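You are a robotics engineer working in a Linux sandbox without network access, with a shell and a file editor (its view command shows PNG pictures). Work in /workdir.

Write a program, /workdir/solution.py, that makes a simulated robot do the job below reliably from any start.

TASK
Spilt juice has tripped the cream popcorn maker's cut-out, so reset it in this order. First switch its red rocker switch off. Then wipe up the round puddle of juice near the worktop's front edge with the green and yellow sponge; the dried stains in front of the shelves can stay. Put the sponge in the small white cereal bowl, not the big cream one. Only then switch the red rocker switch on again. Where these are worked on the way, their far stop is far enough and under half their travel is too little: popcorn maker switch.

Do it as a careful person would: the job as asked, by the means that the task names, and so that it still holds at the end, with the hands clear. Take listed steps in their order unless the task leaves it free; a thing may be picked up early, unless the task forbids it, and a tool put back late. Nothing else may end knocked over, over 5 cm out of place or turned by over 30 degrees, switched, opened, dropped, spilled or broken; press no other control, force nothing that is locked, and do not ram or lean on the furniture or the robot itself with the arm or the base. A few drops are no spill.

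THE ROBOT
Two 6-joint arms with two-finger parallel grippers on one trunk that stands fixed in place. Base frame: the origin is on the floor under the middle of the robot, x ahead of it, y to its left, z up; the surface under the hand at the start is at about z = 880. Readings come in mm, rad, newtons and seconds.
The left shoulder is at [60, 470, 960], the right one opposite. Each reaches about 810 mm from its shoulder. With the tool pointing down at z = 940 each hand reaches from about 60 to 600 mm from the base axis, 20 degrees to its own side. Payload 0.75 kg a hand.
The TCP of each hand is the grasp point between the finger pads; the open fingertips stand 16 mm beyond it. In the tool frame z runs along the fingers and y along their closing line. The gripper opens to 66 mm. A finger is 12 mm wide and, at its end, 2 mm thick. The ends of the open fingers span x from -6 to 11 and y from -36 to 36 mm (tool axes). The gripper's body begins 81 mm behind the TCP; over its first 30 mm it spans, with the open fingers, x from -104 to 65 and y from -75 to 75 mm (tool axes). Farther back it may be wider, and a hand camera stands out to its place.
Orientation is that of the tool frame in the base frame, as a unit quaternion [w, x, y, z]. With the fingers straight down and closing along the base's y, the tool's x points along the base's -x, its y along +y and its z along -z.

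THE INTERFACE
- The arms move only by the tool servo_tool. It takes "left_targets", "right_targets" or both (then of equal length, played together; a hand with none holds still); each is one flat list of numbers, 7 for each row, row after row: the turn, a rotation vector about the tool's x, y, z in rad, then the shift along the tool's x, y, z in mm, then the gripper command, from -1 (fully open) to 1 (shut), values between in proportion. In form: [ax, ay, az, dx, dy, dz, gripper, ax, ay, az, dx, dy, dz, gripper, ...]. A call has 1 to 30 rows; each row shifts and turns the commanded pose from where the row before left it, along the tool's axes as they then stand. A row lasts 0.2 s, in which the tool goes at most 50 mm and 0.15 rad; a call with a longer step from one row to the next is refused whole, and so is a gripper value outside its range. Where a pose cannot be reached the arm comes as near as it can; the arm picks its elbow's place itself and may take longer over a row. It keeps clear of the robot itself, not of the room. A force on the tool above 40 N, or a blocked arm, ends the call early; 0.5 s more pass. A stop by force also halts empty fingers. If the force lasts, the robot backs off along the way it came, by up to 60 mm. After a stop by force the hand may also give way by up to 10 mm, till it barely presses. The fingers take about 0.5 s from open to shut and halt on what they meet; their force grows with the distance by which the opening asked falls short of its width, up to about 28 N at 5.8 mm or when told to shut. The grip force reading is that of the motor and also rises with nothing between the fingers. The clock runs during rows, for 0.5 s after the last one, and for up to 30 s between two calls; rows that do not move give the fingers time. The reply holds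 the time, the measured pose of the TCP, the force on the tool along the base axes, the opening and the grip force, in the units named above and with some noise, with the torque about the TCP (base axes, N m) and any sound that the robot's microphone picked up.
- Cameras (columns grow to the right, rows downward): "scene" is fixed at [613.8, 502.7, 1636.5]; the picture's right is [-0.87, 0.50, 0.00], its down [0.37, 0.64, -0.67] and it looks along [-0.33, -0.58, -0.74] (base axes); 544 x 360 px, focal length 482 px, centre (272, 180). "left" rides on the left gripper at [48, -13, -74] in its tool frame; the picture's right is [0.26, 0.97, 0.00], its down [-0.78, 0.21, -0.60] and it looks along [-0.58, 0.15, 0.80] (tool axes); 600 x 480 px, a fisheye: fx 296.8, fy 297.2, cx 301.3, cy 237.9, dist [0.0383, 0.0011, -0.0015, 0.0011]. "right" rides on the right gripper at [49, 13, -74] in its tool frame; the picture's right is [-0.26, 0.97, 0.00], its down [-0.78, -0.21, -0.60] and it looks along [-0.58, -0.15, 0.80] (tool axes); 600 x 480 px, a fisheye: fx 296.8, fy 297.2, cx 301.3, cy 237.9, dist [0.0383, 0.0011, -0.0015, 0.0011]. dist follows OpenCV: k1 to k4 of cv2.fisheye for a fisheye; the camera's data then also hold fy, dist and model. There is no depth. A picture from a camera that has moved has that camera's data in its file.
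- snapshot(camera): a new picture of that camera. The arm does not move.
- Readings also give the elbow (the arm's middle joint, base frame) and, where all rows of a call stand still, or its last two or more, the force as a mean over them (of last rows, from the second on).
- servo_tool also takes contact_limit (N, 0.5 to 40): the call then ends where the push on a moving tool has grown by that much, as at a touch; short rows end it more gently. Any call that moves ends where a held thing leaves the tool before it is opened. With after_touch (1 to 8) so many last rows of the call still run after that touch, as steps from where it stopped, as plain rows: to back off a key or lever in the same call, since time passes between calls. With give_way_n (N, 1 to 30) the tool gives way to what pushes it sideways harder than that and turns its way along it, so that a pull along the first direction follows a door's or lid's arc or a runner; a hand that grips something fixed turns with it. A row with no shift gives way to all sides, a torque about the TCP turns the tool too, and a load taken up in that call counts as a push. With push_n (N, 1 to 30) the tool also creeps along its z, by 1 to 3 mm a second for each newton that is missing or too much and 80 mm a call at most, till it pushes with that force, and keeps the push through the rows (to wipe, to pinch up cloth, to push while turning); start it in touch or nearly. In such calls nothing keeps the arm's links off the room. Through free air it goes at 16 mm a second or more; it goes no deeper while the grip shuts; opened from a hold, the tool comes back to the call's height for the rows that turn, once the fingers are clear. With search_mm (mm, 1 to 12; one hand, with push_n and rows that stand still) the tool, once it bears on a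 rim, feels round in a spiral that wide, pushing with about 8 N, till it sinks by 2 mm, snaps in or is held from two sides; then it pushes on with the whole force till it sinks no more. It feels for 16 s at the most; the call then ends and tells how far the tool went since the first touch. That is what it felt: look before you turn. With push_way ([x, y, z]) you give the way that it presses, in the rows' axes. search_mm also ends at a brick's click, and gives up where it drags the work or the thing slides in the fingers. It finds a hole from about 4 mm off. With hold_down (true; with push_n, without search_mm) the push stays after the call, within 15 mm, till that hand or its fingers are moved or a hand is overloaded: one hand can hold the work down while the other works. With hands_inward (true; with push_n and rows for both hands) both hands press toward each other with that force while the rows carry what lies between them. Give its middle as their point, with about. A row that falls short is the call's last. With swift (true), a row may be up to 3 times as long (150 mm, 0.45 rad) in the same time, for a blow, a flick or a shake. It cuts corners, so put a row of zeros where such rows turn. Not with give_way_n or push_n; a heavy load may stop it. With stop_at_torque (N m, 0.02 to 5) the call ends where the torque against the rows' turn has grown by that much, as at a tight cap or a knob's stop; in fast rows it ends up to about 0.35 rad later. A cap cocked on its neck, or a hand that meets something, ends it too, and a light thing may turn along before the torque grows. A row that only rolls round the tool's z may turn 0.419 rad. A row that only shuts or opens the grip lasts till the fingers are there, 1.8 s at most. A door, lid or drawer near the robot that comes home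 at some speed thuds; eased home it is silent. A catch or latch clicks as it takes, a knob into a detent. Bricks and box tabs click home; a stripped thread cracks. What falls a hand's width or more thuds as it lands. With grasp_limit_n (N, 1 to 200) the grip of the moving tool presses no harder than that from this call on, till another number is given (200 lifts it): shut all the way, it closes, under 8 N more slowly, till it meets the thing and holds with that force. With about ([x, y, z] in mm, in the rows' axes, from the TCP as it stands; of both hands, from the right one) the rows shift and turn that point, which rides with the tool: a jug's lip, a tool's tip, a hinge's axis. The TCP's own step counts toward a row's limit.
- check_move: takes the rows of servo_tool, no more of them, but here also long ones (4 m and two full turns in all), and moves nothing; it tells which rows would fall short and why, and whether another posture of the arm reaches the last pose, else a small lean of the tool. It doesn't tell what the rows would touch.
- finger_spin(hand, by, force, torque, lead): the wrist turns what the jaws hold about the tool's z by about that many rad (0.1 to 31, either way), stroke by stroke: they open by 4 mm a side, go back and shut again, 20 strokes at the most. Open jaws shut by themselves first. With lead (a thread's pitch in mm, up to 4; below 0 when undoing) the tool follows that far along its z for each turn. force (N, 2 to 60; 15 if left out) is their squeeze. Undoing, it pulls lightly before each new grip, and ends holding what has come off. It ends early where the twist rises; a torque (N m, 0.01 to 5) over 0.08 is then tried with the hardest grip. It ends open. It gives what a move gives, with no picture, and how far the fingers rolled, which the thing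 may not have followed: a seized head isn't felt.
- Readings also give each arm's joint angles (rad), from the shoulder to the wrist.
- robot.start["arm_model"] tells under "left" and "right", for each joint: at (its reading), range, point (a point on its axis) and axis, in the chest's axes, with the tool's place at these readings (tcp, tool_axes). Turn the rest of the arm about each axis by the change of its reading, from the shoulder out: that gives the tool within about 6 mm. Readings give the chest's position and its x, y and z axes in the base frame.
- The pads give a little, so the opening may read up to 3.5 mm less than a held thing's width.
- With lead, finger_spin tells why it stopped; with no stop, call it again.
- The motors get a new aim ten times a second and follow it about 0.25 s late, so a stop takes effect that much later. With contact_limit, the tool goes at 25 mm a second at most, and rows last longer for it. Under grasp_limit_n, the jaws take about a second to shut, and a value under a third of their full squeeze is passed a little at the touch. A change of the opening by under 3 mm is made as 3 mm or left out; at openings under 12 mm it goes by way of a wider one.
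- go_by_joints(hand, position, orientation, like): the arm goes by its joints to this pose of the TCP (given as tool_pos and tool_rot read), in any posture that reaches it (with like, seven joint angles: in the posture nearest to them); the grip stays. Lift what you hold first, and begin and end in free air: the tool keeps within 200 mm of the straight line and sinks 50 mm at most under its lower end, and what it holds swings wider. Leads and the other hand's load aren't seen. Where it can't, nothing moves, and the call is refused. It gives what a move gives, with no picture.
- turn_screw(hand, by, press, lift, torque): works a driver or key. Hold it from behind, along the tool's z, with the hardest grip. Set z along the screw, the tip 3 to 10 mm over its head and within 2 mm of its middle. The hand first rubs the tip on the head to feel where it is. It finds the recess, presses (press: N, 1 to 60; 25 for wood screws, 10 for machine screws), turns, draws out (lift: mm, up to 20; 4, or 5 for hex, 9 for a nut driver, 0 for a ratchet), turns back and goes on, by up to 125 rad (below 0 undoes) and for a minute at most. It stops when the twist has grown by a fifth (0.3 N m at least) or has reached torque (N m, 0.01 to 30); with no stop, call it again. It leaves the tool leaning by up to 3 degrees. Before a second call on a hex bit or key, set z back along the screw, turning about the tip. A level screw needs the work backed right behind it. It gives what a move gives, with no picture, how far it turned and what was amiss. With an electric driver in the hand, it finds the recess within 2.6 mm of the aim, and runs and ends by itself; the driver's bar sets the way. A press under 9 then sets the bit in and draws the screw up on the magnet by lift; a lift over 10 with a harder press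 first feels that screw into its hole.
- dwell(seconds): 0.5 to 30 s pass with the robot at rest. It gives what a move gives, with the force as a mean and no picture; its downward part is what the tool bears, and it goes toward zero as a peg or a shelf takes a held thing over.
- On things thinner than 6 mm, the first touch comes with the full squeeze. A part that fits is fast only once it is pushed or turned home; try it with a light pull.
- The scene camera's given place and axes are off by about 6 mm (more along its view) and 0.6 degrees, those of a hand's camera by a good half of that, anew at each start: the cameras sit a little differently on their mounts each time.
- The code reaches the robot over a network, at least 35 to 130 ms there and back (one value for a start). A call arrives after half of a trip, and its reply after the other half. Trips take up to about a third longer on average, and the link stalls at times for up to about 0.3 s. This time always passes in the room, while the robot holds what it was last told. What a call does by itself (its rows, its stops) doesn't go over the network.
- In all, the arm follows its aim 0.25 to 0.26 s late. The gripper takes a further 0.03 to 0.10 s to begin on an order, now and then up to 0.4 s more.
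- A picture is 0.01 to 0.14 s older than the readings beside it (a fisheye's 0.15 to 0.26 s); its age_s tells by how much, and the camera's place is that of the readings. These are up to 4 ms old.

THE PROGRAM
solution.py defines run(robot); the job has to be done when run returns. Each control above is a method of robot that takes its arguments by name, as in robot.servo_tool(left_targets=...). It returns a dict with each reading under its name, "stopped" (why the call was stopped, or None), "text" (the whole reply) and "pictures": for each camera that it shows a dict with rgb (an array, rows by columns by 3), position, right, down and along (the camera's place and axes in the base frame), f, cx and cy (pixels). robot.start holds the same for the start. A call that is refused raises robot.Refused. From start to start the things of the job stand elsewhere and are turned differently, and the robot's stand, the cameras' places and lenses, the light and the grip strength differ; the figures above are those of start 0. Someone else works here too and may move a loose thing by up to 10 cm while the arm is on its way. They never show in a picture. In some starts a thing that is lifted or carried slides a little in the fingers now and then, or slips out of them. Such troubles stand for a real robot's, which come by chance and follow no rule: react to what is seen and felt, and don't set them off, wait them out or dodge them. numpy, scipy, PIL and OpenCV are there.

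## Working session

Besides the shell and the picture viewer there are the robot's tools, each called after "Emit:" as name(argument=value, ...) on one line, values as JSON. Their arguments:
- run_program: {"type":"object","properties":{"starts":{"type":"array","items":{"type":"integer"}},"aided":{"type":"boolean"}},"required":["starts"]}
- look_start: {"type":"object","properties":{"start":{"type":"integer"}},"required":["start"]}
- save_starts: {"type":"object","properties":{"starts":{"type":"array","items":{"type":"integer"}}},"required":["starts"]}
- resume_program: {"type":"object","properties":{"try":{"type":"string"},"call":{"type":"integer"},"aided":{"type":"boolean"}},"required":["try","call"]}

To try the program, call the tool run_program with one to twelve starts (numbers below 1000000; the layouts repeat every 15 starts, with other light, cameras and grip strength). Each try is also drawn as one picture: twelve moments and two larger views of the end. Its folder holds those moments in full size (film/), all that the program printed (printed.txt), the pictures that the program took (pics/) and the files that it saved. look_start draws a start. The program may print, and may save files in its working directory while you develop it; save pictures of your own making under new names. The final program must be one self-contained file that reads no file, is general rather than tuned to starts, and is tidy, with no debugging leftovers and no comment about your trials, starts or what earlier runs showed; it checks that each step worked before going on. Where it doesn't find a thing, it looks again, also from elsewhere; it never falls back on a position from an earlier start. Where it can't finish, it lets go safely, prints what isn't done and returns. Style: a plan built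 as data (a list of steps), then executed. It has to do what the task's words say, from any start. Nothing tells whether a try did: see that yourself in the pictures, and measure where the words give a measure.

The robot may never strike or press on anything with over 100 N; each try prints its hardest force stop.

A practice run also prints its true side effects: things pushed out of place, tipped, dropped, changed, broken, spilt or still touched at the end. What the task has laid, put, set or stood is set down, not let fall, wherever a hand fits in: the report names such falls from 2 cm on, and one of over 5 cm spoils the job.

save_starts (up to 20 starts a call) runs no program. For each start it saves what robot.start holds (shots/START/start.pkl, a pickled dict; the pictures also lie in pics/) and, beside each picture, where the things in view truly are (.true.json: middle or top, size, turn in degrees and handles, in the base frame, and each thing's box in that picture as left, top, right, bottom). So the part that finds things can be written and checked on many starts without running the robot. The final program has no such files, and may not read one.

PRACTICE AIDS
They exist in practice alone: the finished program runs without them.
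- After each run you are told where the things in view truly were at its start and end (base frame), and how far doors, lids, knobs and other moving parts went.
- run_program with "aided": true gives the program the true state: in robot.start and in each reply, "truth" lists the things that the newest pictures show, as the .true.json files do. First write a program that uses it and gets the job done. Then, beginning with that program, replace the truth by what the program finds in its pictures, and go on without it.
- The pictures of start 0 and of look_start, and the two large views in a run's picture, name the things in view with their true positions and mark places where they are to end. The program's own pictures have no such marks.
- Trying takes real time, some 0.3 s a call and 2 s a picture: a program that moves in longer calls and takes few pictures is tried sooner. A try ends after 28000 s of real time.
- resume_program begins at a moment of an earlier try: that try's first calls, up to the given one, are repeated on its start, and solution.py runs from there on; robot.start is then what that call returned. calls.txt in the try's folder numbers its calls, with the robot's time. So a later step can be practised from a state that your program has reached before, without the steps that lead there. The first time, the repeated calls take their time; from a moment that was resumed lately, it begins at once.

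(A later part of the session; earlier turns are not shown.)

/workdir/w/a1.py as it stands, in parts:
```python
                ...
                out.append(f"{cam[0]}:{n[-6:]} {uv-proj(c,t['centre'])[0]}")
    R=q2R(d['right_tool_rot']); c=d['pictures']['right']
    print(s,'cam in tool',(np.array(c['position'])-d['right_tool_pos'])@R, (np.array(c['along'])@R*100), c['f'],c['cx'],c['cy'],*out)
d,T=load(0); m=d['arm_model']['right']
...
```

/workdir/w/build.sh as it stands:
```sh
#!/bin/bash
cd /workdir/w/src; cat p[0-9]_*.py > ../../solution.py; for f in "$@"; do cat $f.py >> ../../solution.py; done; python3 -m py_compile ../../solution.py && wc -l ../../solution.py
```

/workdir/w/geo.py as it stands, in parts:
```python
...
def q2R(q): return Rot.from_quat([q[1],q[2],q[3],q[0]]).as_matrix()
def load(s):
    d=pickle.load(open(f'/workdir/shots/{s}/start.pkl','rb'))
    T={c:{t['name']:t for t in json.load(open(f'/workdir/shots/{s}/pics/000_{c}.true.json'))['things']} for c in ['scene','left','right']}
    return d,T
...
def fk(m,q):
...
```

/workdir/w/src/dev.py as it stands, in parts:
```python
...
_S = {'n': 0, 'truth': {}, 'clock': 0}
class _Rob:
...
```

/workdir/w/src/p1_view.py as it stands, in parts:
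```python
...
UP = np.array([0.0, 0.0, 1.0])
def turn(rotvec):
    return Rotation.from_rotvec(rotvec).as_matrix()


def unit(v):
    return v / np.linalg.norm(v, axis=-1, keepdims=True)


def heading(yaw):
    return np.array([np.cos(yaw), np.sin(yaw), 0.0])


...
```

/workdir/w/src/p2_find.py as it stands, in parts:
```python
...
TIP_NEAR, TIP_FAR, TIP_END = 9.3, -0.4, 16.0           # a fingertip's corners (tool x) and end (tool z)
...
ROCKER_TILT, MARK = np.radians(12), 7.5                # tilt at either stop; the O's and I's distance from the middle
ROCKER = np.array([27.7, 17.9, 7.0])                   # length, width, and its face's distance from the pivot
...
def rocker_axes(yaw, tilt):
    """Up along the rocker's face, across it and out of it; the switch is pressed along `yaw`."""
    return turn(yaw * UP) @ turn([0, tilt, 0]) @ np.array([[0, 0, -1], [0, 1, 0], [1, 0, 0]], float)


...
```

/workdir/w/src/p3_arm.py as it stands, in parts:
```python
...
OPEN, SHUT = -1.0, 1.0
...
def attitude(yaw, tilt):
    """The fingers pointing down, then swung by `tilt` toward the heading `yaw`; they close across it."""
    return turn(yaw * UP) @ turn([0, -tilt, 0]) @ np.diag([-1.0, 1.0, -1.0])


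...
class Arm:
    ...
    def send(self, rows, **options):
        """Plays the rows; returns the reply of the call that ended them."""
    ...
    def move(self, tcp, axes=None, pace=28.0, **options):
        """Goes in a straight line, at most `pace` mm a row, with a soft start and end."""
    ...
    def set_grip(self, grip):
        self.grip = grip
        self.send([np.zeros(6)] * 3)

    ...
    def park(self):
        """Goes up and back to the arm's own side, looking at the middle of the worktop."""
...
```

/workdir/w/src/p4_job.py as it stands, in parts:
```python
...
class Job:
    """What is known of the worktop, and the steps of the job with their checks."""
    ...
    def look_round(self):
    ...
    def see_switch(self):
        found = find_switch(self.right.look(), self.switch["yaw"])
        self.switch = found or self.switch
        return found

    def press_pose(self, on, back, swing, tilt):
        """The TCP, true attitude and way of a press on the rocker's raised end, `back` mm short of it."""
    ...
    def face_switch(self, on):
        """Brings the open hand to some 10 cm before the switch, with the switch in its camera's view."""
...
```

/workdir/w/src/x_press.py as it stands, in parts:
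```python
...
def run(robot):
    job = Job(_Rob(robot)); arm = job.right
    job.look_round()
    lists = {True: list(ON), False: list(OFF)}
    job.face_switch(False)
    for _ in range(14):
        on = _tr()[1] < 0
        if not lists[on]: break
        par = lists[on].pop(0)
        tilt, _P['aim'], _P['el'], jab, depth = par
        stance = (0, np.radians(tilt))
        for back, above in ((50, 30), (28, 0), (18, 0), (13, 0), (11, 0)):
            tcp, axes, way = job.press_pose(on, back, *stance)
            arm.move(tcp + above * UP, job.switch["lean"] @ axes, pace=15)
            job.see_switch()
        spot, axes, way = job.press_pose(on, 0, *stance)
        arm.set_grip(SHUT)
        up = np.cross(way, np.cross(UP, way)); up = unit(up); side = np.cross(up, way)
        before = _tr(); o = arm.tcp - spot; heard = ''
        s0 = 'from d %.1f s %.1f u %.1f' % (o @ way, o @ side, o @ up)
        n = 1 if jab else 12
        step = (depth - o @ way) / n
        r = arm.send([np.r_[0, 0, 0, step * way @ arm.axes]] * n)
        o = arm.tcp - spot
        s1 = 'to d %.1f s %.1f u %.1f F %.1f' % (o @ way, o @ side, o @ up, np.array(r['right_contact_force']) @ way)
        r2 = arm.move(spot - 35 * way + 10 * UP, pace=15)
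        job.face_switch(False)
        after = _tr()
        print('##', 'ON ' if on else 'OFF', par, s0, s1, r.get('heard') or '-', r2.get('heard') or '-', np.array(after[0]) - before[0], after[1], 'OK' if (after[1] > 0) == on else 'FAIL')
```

```bash
cd /workdir/w; cat geo.py | head -50; cat > src/x_id.py <<'E'


def run(robot):
    job = Job(robot); arm = job.right
    arm.park()
    log = []
    _sv = robot.servo_tool
    class R:
        def servo_tool(s, **k):
            r = _sv(**k); log.append((k, {a: b for a, b in r.items() if a.startswith('right') or a in ('clock', 'stopped')})); return r
    arm.robot = R()
    rng = np.random.default_rng(1)
    def approach(tcp, axes, way, L):
        shift = tcp - arm.tcp
        twist = Rotation.from_matrix(arm.axes.T @ axes).as_rotvec()
        rows = [np.r_[twist / 2, (shift - L * way) @ arm.axes / 2], np.r_[twist / 2, (shift - L * way) @ (arm.axes @ turn(twist / 2)) / 2], np.zeros(6)]
        rows += [np.r_[0, 0, 0, L / 4 * way @ axes]] * 4
        arm.send(rows)
    for base, axes, way in ((np.array([480, -110, 1000.]), attitude(0, np.radians(70)), unit(np.array([1, 0, .25]))),
                            (np.array([480, -110, 1000.]), attitude(0, np.radians(52)), unit(np.array([1, 0, -.25]))),
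                            (np.array([430, -190, 980.]), attitude(0.4, np.radians(5)), -UP)):
        arm.move(base, axes)
        for L in (20, 35):
            for _ in range(2):
                tcp = base + rng.normal(size=3) * 4
                ax = turn(rng.normal(size=3) * 0.02) @ axes
                out = []
                for _ in range(4):
                    approach(tcp, ax, way, L)
                    out.append('%s %.1f' % (arm.tcp - tcp, np.degrees(Rotation.from_matrix(arm.axes.T @ ax).magnitude())))
                print('##', L, ' | '.join(out))
        for _ in range(25):
            arm.move(base + rng.normal(size=3) * 6, turn(rng.normal(size=3) * 0.03) @ axes)
    _pk.dump((log, robot.start['arm_model']), open('id.pkl', 'wb'))
E
./build.sh dev x_id
```

```text
import numpy as np, cv2, pickle, json
from scipy.spatial.transform import Rotation as Rot
from scipy.optimize import least_squares
def axes(c): return np.array([c['right'],c['down'],c['along']],float).T
def proj_cam(c,q):
    q=np.atleast_2d(q)
    if c.get('model')=='fisheye':
        r=np.hypot(q[:,0],q[:,1]); th=np.arctan2(r,q[:,2]); k=c['dist']
        td=th*(1+k[0]*th**2+k[1]*th**4+k[2]*th**6+k[3]*th**8); s=td/np.maximum(r,1e-9)
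        return np.c_[c['f']*q[:,0]*s+c['cx'],c['fy']*q[:,1]*s+c['cy']]
    return np.c_[c['f']*q[:,0]/q[:,2]+c['cx'],c['f']*q[:,1]/q[:,2]+c['cy']]
def proj(c,P): return proj_cam(c,(np.atleast_2d(P)-np.array(c['position']))@axes(c))
def rays_cam(c,uv):
    uv=np.atleast_2d(np.array(uv,float))
    x=(uv[:,0]-c['cx'])/c['f']; y=(uv[:,1]-c['cy'])/c.get('fy',c['f'])
    if c.get('model')=='fisheye':
        td=np.hypot(x,y); th=td.copy(); k=c['dist']
        for _ in range(10): th=td/(1+k[0]*th**2+k[1]*th**4+k[2]*th**6+k[3]*th**8)
        s=np.sin(th)/np.maximum(td,1e-9); return np.c_[x*s,y*s,np.cos(th)]
    d=np.c_[x,y,np.ones(len(x))]; return d/np.linalg.norm(d,axis=1)[:,None]
def rays(c,uv): return rays_cam(c,uv)@axes(c).T
def on_plane(c,uv,z):
    d=rays(c,uv); p=np.array(c['position']); return p+d*((z-p[2])/d[:,2])[:,None]
def q2R(q): return Rot.from_quat([q[1],q[2],q[3],q[0]]).as_matrix()
def load(s):
    d=pickle.load(open(f'/workdir/shots/{s}/start.pkl','rb'))
    T={c:{t['name']:t for t in json.load(open(f'/workdir/shots/{s}/pics/000_{c}.true.json'))['things']} for c in ['scene','left','right']}
    return d,T
def starts():
    import glob,os
    return sorted(int(x.split('/')[-2]) for x in glob.glob('/workdir/shots/*/start.pkl'))
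def fk(m,q):
    T=np.eye(4)
    for i in range(7):
        a=np.array(m['axis'][i]); 
        if not a.any(): continue
        a=a/np.linalg.norm(a); p=np.array(m['point'][i]); R=Rot.from_rotvec(a*(q[i]-m['at'][i])).as_matrix()
        A=np.eye(4); A[:3,:3]=R; A[:3,3]=p-R@p; T=T@A
    return T[:3,:3]@np.array(m['tcp'])+T[:3,3]+[0,0,960], T[:3,:3]@np.array(m['tool_axes']).T
1039 ../../solution.py
```

Emit:
run_program(starts=[0,3])

```text
start 0: the program ran to its end; ended at 170 s after 127 calls; force stops 0; side effects: sponge was laid on the spill, not wiped over it; picture: runs/009_start0/film.png
truly, at the start (base frame, mm): popcorn maker switch middle [572.0, -110.0, 932.0], turned to 12.0 degrees (shut -12.0, open 12.0); sponge middle [431.0, -191.0, 896.0]; cereal bowl middle [465.0, 167.0, 914.0], turned -119.0 degrees; dispenser knob middle [418.0, -406.0, 1031.0], turned to -0.0 degrees (shut 0.0, open 360.0); dispenser lid middle [470.0, -420.0, 1259.0], turned -105.0 degrees; cereal dispenser middle [480.0, -423.0, 1060.0], turned -105.0 degrees; popcorn maker hood middle [650.0, -69.0, 1117.0], turned 180.0 degrees; jar lid middle [550.0, 320.0, 972.0], turned -80.0 degrees; popcorn maker middle [648.0, -110.0, 971.0], turned 180.0 degrees; popping corn jar middle [550.0, 320.0, 927.0], turned -80.0 degrees
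truly, at the end (base frame, mm): popcorn maker switch middle [572.0, -110.0, 932.0], turned to 12.0 degrees (shut -12.0, open 12.0); sponge middle [431.0, -191.0, 896.0]; cereal bowl middle [465.0, 167.0, 914.0], turned -119.0 degrees; dispenser knob middle [418.0, -406.0, 1031.0], turned to -0.0 degrees (shut 0.0, open 360.0); popcorn maker middle [648.0, -110.0, 971.0], turned 180.0 degrees; cereal dispenser middle [480.0, -423.0, 1060.0], turned -105.0 degrees; popcorn maker hood middle [650.0, -69.0, 1117.0], turned 180.0 degrees; jar lid middle [550.0, 320.0, 972.0], turned -80.0 degrees; popping corn jar middle [550.0, 320.0, 927.0], turned -80.0 degrees
truly, parts that move: popcorn maker switch turns from -12 (shut) to 12 (open) degrees: 12 at the start, 12 to 12 on the way, 12 at the end; dispenser knob turns from 0 (shut) to 360 (open) degrees: -0 at the start, -0 to -0 on the way, -0 at the end
## 20 [-1.2  3.2  0.8] 1.0 | [ 1.6  0.1 -4.4] 0.7 | [-0.3 -0.5 -5.4] 0.6 | [-0.7  0.7  0.3] 0.2
## 20 [ 0.1 -1.  -1.4] 0.4 | [-0.4 -0.   3.7] 0.7 | [-0.3  1.   2.6] 0.1 | [-0.2  0.2  1.5] 0.3
## 35 [0.  0.4 4. ] 0.5 | [ 0.  -0.8 -0.2] 0.1 | [-1.4  0.8 -0.7] 0.2 | [-0.1 -0.6 -1.9] 0.5
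## 35 [-0.2  0.2  2.3] 0.5 | [0.1 0.2 0.4] 0.2 | [-0.2  0.9 -0.7] 0.2 | [ 0.6 -1.7 -2.4] 0.6
## 20 [-1.5 -2.8 10. ] 1.0 | [ 0.1 -0.3  0.7] 0.3 | [0.3 0.5 0.1] 0.1 | [-0.7  1.7  0.4] 0.1
## 20 [ 0.1 -1.  -0.3] 0.3 | [-0.4 -0.   0.6] 0.2 | [-0.5  0.1 -1.8] 0.1 | [ 0.  -1.3  0. ] 0.0
## 35 [-0.3 -0.9  1.4] 0.3 | [-0.3  0.6  1. ] 0.2 | [ 1.3 -1.3  0.1] 0.2 | [-1.2 -0.2  0.2] 0.2
## 35 [0.2 1.2 0.4] 0.4 | [ 1.7 -0.2 -0.7] 0.3 | [-1.8 -0.1 -0.3] 0.2 | [ 0.9 -0.7  0.3] 0.2
## 20 [ 3.1 -0.4  3.8] 0.5 | [ 0.1  1.2 -0.8] 0.4 | [-0.9  0.5 -3.8] 0.6 | [-0.3 -0.  -3.8] 0.5
## 20 [-0.2  0.2 -3.2] 0.4 | [ 2.2 -1.2  0.9] 0.3 | [ 0.8 -1.  -4.8] 0.1 | [-0.8  1.5  1.8] 0.2
## 35 [ 0.6 -0.1  2.6] 0.2 | [-1.4 -0.2  0. ] 0.1 | [-0.8  0.4  2.5] 0.2 | [0.1 0.6 2.1] 0.5
## 35 [ 0.8 -1.   2.2] 0.3 | [-0.9 -0.8 -1.4] 0.3 | [1.2 0.2 1.1] 0.5 | [-0.3 -0.6 -1. ] 0.2

start 3: the program ran to its end; ended at 165 s after 127 calls; force stops 0; side effects: sponge was laid on the spill, not wiped over it; picture: runs/009_start3/film.png
truly, at the start (base frame, mm): popcorn maker switch middle [572.0, -110.0, 932.0], turned to 12.0 degrees (shut -12.0, open 12.0); sponge middle [429.0, -172.0, 896.0]; cereal bowl middle [452.0, 140.0, 914.0], turned 17.0 degrees; dispenser knob middle [418.0, -406.0, 1031.0], turned to -0.0 degrees (shut 0.0, open 360.0); cereal dispenser middle [480.0, -423.0, 1060.0], turned -105.0 degrees; popcorn maker hood middle [650.0, -69.0, 1117.0], turned -180.0 degrees; jar lid middle [550.0, 320.0, 972.0], turned -80.0 degrees; popcorn maker middle [648.0, -110.0, 971.0], turned -180.0 degrees; popping corn jar middle [550.0, 320.0, 927.0], turned -80.0 degrees
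truly, at the end (base frame, mm): popcorn maker switch middle [572.0, -110.0, 932.0], turned to 12.0 degrees (shut -12.0, open 12.0); sponge middle [429.0, -172.0, 896.0]; cereal bowl middle [452.0, 140.0, 914.0], turned 17.0 degrees; popcorn maker middle [648.0, -110.0, 971.0], turned -180.0 degrees; cereal dispenser middle [480.0, -423.0, 1060.0], turned -105.0 degrees; popcorn maker hood middle [650.0, -69.0, 1117.0], turned -180.0 degrees; jar lid middle [550.0, 320.0, 972.0], turned -80.0 degrees; popping corn jar middle [550.0, 320.0, 927.0], turned -80.0 degrees
truly, parts that move: popcorn maker switch turns from -12 (shut) to 12 (open) degrees: 12 at the start, 12 to 12 on the way, 12 at the end; dispenser knob turns from 0 (shut) to 360 (open) degrees: -0 at the start, -0 to -0 on the way, -0 at the end
## 20 [-0.4  0.4  1.6] 0.9 | [-0.2 -0.2 -1.5] 0.4 | [ 0.5  0.  -1.9] 0.4 | [ 0.1  0.1 -0.9] 0.3
## 20 [-0.1  0.5 -3.4] 0.4 | [ 0.1 -0.2  0.2] 0.1 | [-0.4 -0.1  0.1] 0.2 | [0.3 0.2 3.5] 0.6
## 35 [-0.8  0.2  3.3] 0.4 | [-0.9 -0.1  0.7] 0.4 | [ 0.2  0.2 -0.5] 0.3 | [-0.9  0.2 -1.7] 0.4
## 35 [ 0.3 -0.7  2.1] 0.4 | [-0.2  0.3  0.4] 0.2 | [-0.2 -0.8 -0.8] 0.1 | [0.6 0.1 1.2] 0.1
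## 20 [-2.7 -2.7 19.8] 1.8 | [0.5 0.2 0.4] 0.1 | [-0.3  0.2  0.4] 0.1 | [ 0.5 -0.2 -0. ] 0.2
## 20 [-0.4  0.3 -0.4] 0.2 | [ 0.  -0.2  0. ] 0.4 | [-0.6 -0.4 -0.5] 0.3 | [-0.3  0.2  1. ] 0.3
## 35 [ 0.6 -0.3 -0.7] 0.2 | [-0.5  0.8  0.6] 0.3 | [ 0.2 -1.  -0.3] 0.3 | [-0.3  0.7  0.8] 0.2
## 35 [ 0.3 -0.8 -0.1] 0.1 | [-0.8  0.4 -1. ] 0.3 | [-0.4  0.1  0.3] 0.2 | [0.1 0.3 0.5] 0.2
## 20 [1.9 0.3 4.8] 0.6 | [ 0.9 -0.3 -0.6] 0.3 | [-0.4 -0.  -2.7] 0.5 | [-0.4  0.5 -1.8] 0.5
## 20 [ 0.1  0.2 -4.3] 0.6 | [ 0.3 -0.2 -3.3] 0.6 | [ 0.2 -0.2 -1.8] 0.1 | [0.7 0.4 2. ] 0.3
## 35 [-0.6 -0.3  1.6] 0.3 | [-0.4  0.5  2.4] 0.3 | [-0.6 -0.7  1.4] 0.2 | [ 0.  -0.   2.5] 0.4
## 35 [-0.7  0.1  0.1] 0.1 | [ 0.6 -1.   1.5] 0.4 | [ 0.7 -1.1  2.1] 0.1 | [-1.3  0.7 -0.9] 0.1
```

```bash
cd /workdir/w; cat > /tmp/id.py <<'E'
import sys; sys.path.insert(0,'/workdir/w')
from geo import *
import matplotlib; matplotlib.use('Agg'); import matplotlib.pyplot as plt
np.set_printoptions(precision=3,suppress=True,linewidth=200)
fig,A=plt.subplots(4,6,figsize=(18,10))
for si,s in enumerate((0,3)):
    log,M=pickle.load(open(f'/workdir/runs/009_start{s}/id.pkl','rb')); m=M['right']
    if si==0: print(log[0][1].keys(), np.array(m['axis']), m['range'])
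    idx=[i for i in range(7) if np.any(m['axis'][i])]
    def J(q):
        p,R=fk(m,q); c=[]
        for i in idx:
            d=np.array(q,float); d[i]+=1e-5; p2,R2=fk(m,d)
            c.append(np.r_[(p2-p)/1e-5,Rot.from_matrix(R2@R.T).as_rotvec()/1e-5])
        return np.array(c).T
    P=None; E=[];T=[];Q=[]
    for k,r in log:
        q=np.array(r['right_joint angles']); p=np.array(r['right_tool_pos']); R=q2R(r['right_tool_rot'])
        if P is None: P,C=p.copy(),R.copy()
        else:
            for row in np.reshape(k['right_targets'],(-1,7)):
                P=P+C@row[3:6]; C=C@Rot.from_rotvec(row[:3]).as_matrix()
        Jq=J(q); E.append(np.linalg.solve(Jq,np.r_[P-p,Rot.from_matrix(C@R.T).as_rotvec()]))
        T.append(Jq.T@np.r_[np.array(r['right_contact_force'])/1000,r['right_wrist_torque']]); Q.append(q[idx])
    E,T,Q=map(np.array,(E,T,Q)); D=np.diff(Q,axis=0)
    for j in range(6):
        A[2*si,j].scatter(E[1:,j],T[1:,j],c=np.arange(len(D)),s=10); A[2*si,j].set_title(f'j{j+1} tau vs err')
        A[2*si+1,j].scatter(np.clip(D[:,j],-.04,.04),T[1:,j],c=np.arange(len(D)),s=10); A[2*si+1,j].set_title('tau vs dq')
plt.tight_layout(); plt.savefig('/tmp/a.png',dpi=80)
E
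python3 /tmp/id.py
```

```text
Traceback (most recent call last):
  File "/tmp/id.py", line 3, in <module>
    import matplotlib; matplotlib.use('Agg'); import matplotlib.pyplot as plt
    ^^^^^^^^^^^^^^^^^
ModuleNotFoundError: No module named 'matplotlib'
```

```bash
cd /workdir/w; cat > plot.py <<'E'
import numpy as np, cv2
def panel(x,y,title,W=280,H=220,c=None):
    im=np.full((H,W,3),255,np.uint8); x=np.array(x,float); y=np.array(y,float)
    x0,x1,y0,y1=x.min(),x.max(),y.min(),y.max()
    X=lambda v:int(10+(v-x0)/(x1-x0+1e-12)*(W-20)); Y=lambda v:int(H-20-(v-y0)/(y1-y0+1e-12)*(H-40))
    cv2.line(im,(X(0),0),(X(0),H),(220,220,220)); cv2.line(im,(0,Y(0)),(W,Y(0)),(220,220,220))
    for i,(a,b) in enumerate(zip(x,y)):
        t=i/len(x) if c is None else c[i]; cv2.circle(im,(X(a),Y(b)),2,(int(255*(1-t)),int(200*(1-abs(2*t-1))),int(255*t)),-1)
    cv2.putText(im,'%s y %.3g..%.3g'%(title,y0,y1),(2,12),0,0.42,(0,0,0)); cv2.putText(im,'x %.3g..%.3g'%(x0,x1),(2,H-4),0,0.42,(0,0,0))
    cv2.rectangle(im,(0,0),(W-1,H-1),(0,0,0)); return im
E
python3 - <<'E'
s=open('/tmp/id.py').read()
s=s.replace("import matplotlib; matplotlib.use('Agg'); import matplotlib.pyplot as plt","from plot import panel").replace("fig,A=plt.subplots(4,6,figsize=(18,10))","rows=[]")
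s=s[:s.index("    for j in range(6):")]+"""    rows.append(np.hstack([panel(E[1:,j],T[1:,j],f'j{j+1} tau/err') for j in range(6)]))
    rows.append(np.hstack([panel(np.clip(D[:,j],-.04,.04),T[1:,j],'tau/dq') for j in range(6)]))
cv2.imwrite('/tmp/a.png',np.vstack(rows))
"""
open('/tmp/id.py','w').write(s)
E
python3 /tmp/id.py
```

```text
dict_keys(['stopped', 'clock', 'right_tool_pos', 'right_tool_rot', 'right_contact_force', 'right_wrist_torque', 'right_finger_gap', 'right_finger_force', 'right_joint angles', 'right_elbow', "right joints allow a turn about the tool's z of"]) [[ 0.     0.     1.   ]
 [-0.768  0.64   0.   ]
 [ 0.     0.     0.   ]
 [-0.768  0.64   0.   ]
 [ 0.611  0.734  0.297]
 [-0.768  0.64  -0.   ]
 [-0.006 -0.008 -1.   ]] [[-3.05433, 3.05433], [-1.81514, 1.22173], [0.0, 0.0], [0.03491, 3.10669], [-3.05433, 3.05433], [-1.8326, 2.19911], [-3.05433, 3.05433]]
```

View /tmp/a.png

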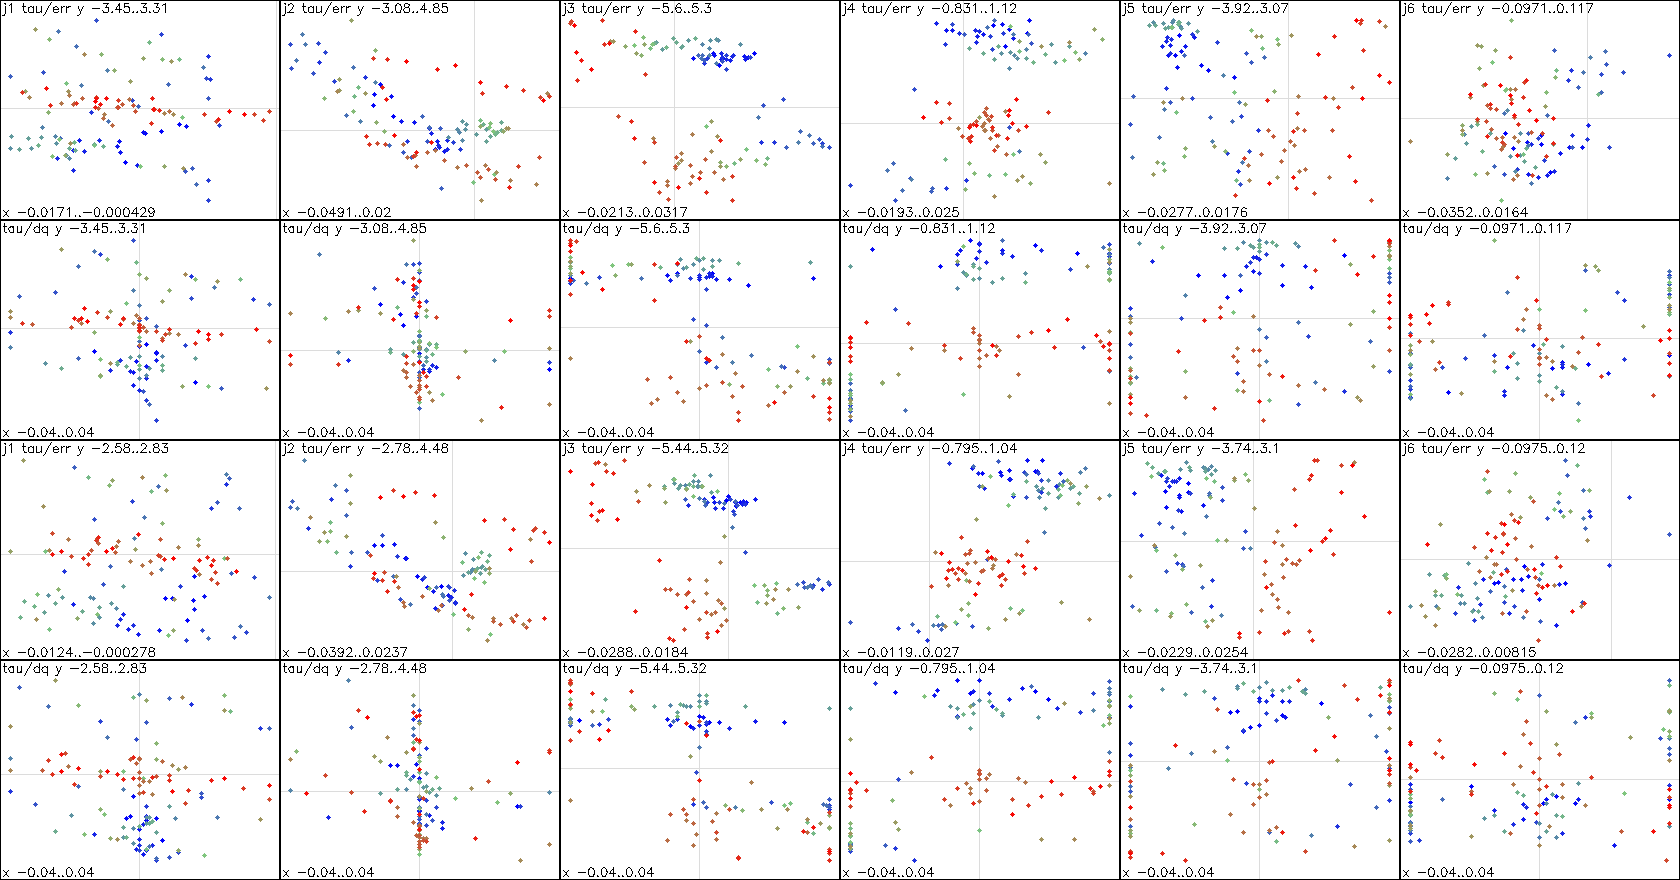

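```bash
cd /workdir/w; cat > src/x_press.py <<'E'


_P = {}
def _pp(self, on, back, swing, tilt):
    end = 1 if on else -1
    face = rocker_axes(self.switch["yaw"], -end * ROCKER_TILT)
    el = np.radians(_P.get('el', 0))
    way = heading(self.switch["yaw"] - np.radians(_P.get('veer', 0))) * np.cos(el) + UP * np.sin(el)
    axes = attitude(self.switch["yaw"] + swing, tilt)
    spot = self.switch["pivot"] + face @ [end * _P.get('aim', 10), 0, ROCKER[2]]
    return spot - back * way - axes @ [TIP_FAR, 0, TIP_END], axes, way
Job.press_pose = _pp
def _tr():
    s = _S['truth']['popcorn maker switch']
    return [int(v) for v in s.get('pivot')], s.get('now')
def approach(arm, tcp, axes, way, L=30):
    shift = tcp - arm.tcp
    twist = Rotation.from_matrix(arm.axes.T @ axes).as_rotvec()
    rows = [np.r_[twist / 2, (shift - L * way) @ arm.axes / 2], np.r_[twist / 2, (shift - L * way) @ (arm.axes @ turn(twist / 2)) / 2], np.zeros(6)]
    rows += [np.r_[0, 0, 0, L / 4 * way @ axes]] * 4
    arm.send(rows)
# tilt aim el veer back depth
OFF = [(52, 15, -15, 10, 14, 10), (52, 15, -15, 10, 20, 10), (62, 15, -10, 10, 14, 10), (52, 13, -15, 10, 14, 12), (52, 17, -15, 10, 14, 12)] * 2
ON = [(72, 14, 15, 10, 14, 12), (72, 14, 5, 10, 20, 12), (72, 11, 10, 10, 20, 12), (72, 17, 10, 10, 20, 12), (62, 11, 15, 10, 20, 12)] * 2
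def run(robot):
    job = Job(_Rob(robot)); arm = job.right
    job.look_round()
    lists = {True: list(ON), False: list(OFF)}
    job.face_switch(False)
    for _ in range(10):
        on = _tr()[1] < 0
        if not lists[on]: break
        par = lists[on].pop(0)
        tilt, _P['aim'], _P['el'], _P['veer'], back, depth = par
        stance = (0, np.radians(tilt))
        for b, above in ((55, 25), (35, 0)):
            tcp, axes, way = job.press_pose(on, b, *stance)
            arm.move(tcp + above * UP, job.switch["lean"] @ axes, pace=15)
            job.see_switch()
        for k in range(8):
            tcp, axes, way = job.press_pose(on, back, *stance)
            approach(arm, tcp, job.switch["lean"] @ axes, way)
            job.see_switch()
            o = arm.tcp - job.press_pose(on, back, *stance)[0]
            if np.linalg.norm(o - (o @ way) * way) < 1.6: break
        spot, axes, way = job.press_pose(on, 0, *stance)
        arm.set_grip(SHUT)
        up = np.cross(way, np.cross(UP, way)); up = unit(up); side = np.cross(up, way)
        before = _tr(); o = arm.tcp - spot; heard = ''
        s0 = 'k%d from d %.1f s %.1f u %.1f' % (k, o @ way, o @ side, o @ up)
        r = arm.send([np.r_[0, 0, 0, (depth - o @ way) * way @ arm.axes]])
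        o = arm.tcp - spot
        s1 = 'to d %.1f s %.1f u %.1f F %.1f' % (o @ way, o @ side, o @ up, np.array(r['right_contact_force']) @ way)
        r2 = arm.move(arm.tcp - 45 * way, pace=15)
        job.face_switch(False)
        after = _tr()
        print('##', 'ON ' if on else 'OFF', par, s0, s1, r.get('heard') or '-', r2.get('heard') or '-', np.array(after[0]) - before[0], 'OK' if (after[1] > 0) == on else 'FAIL')
    print('.\n' * 1500)
E
./build.sh dev x_press
```

```text
1063 ../../solution.py
```

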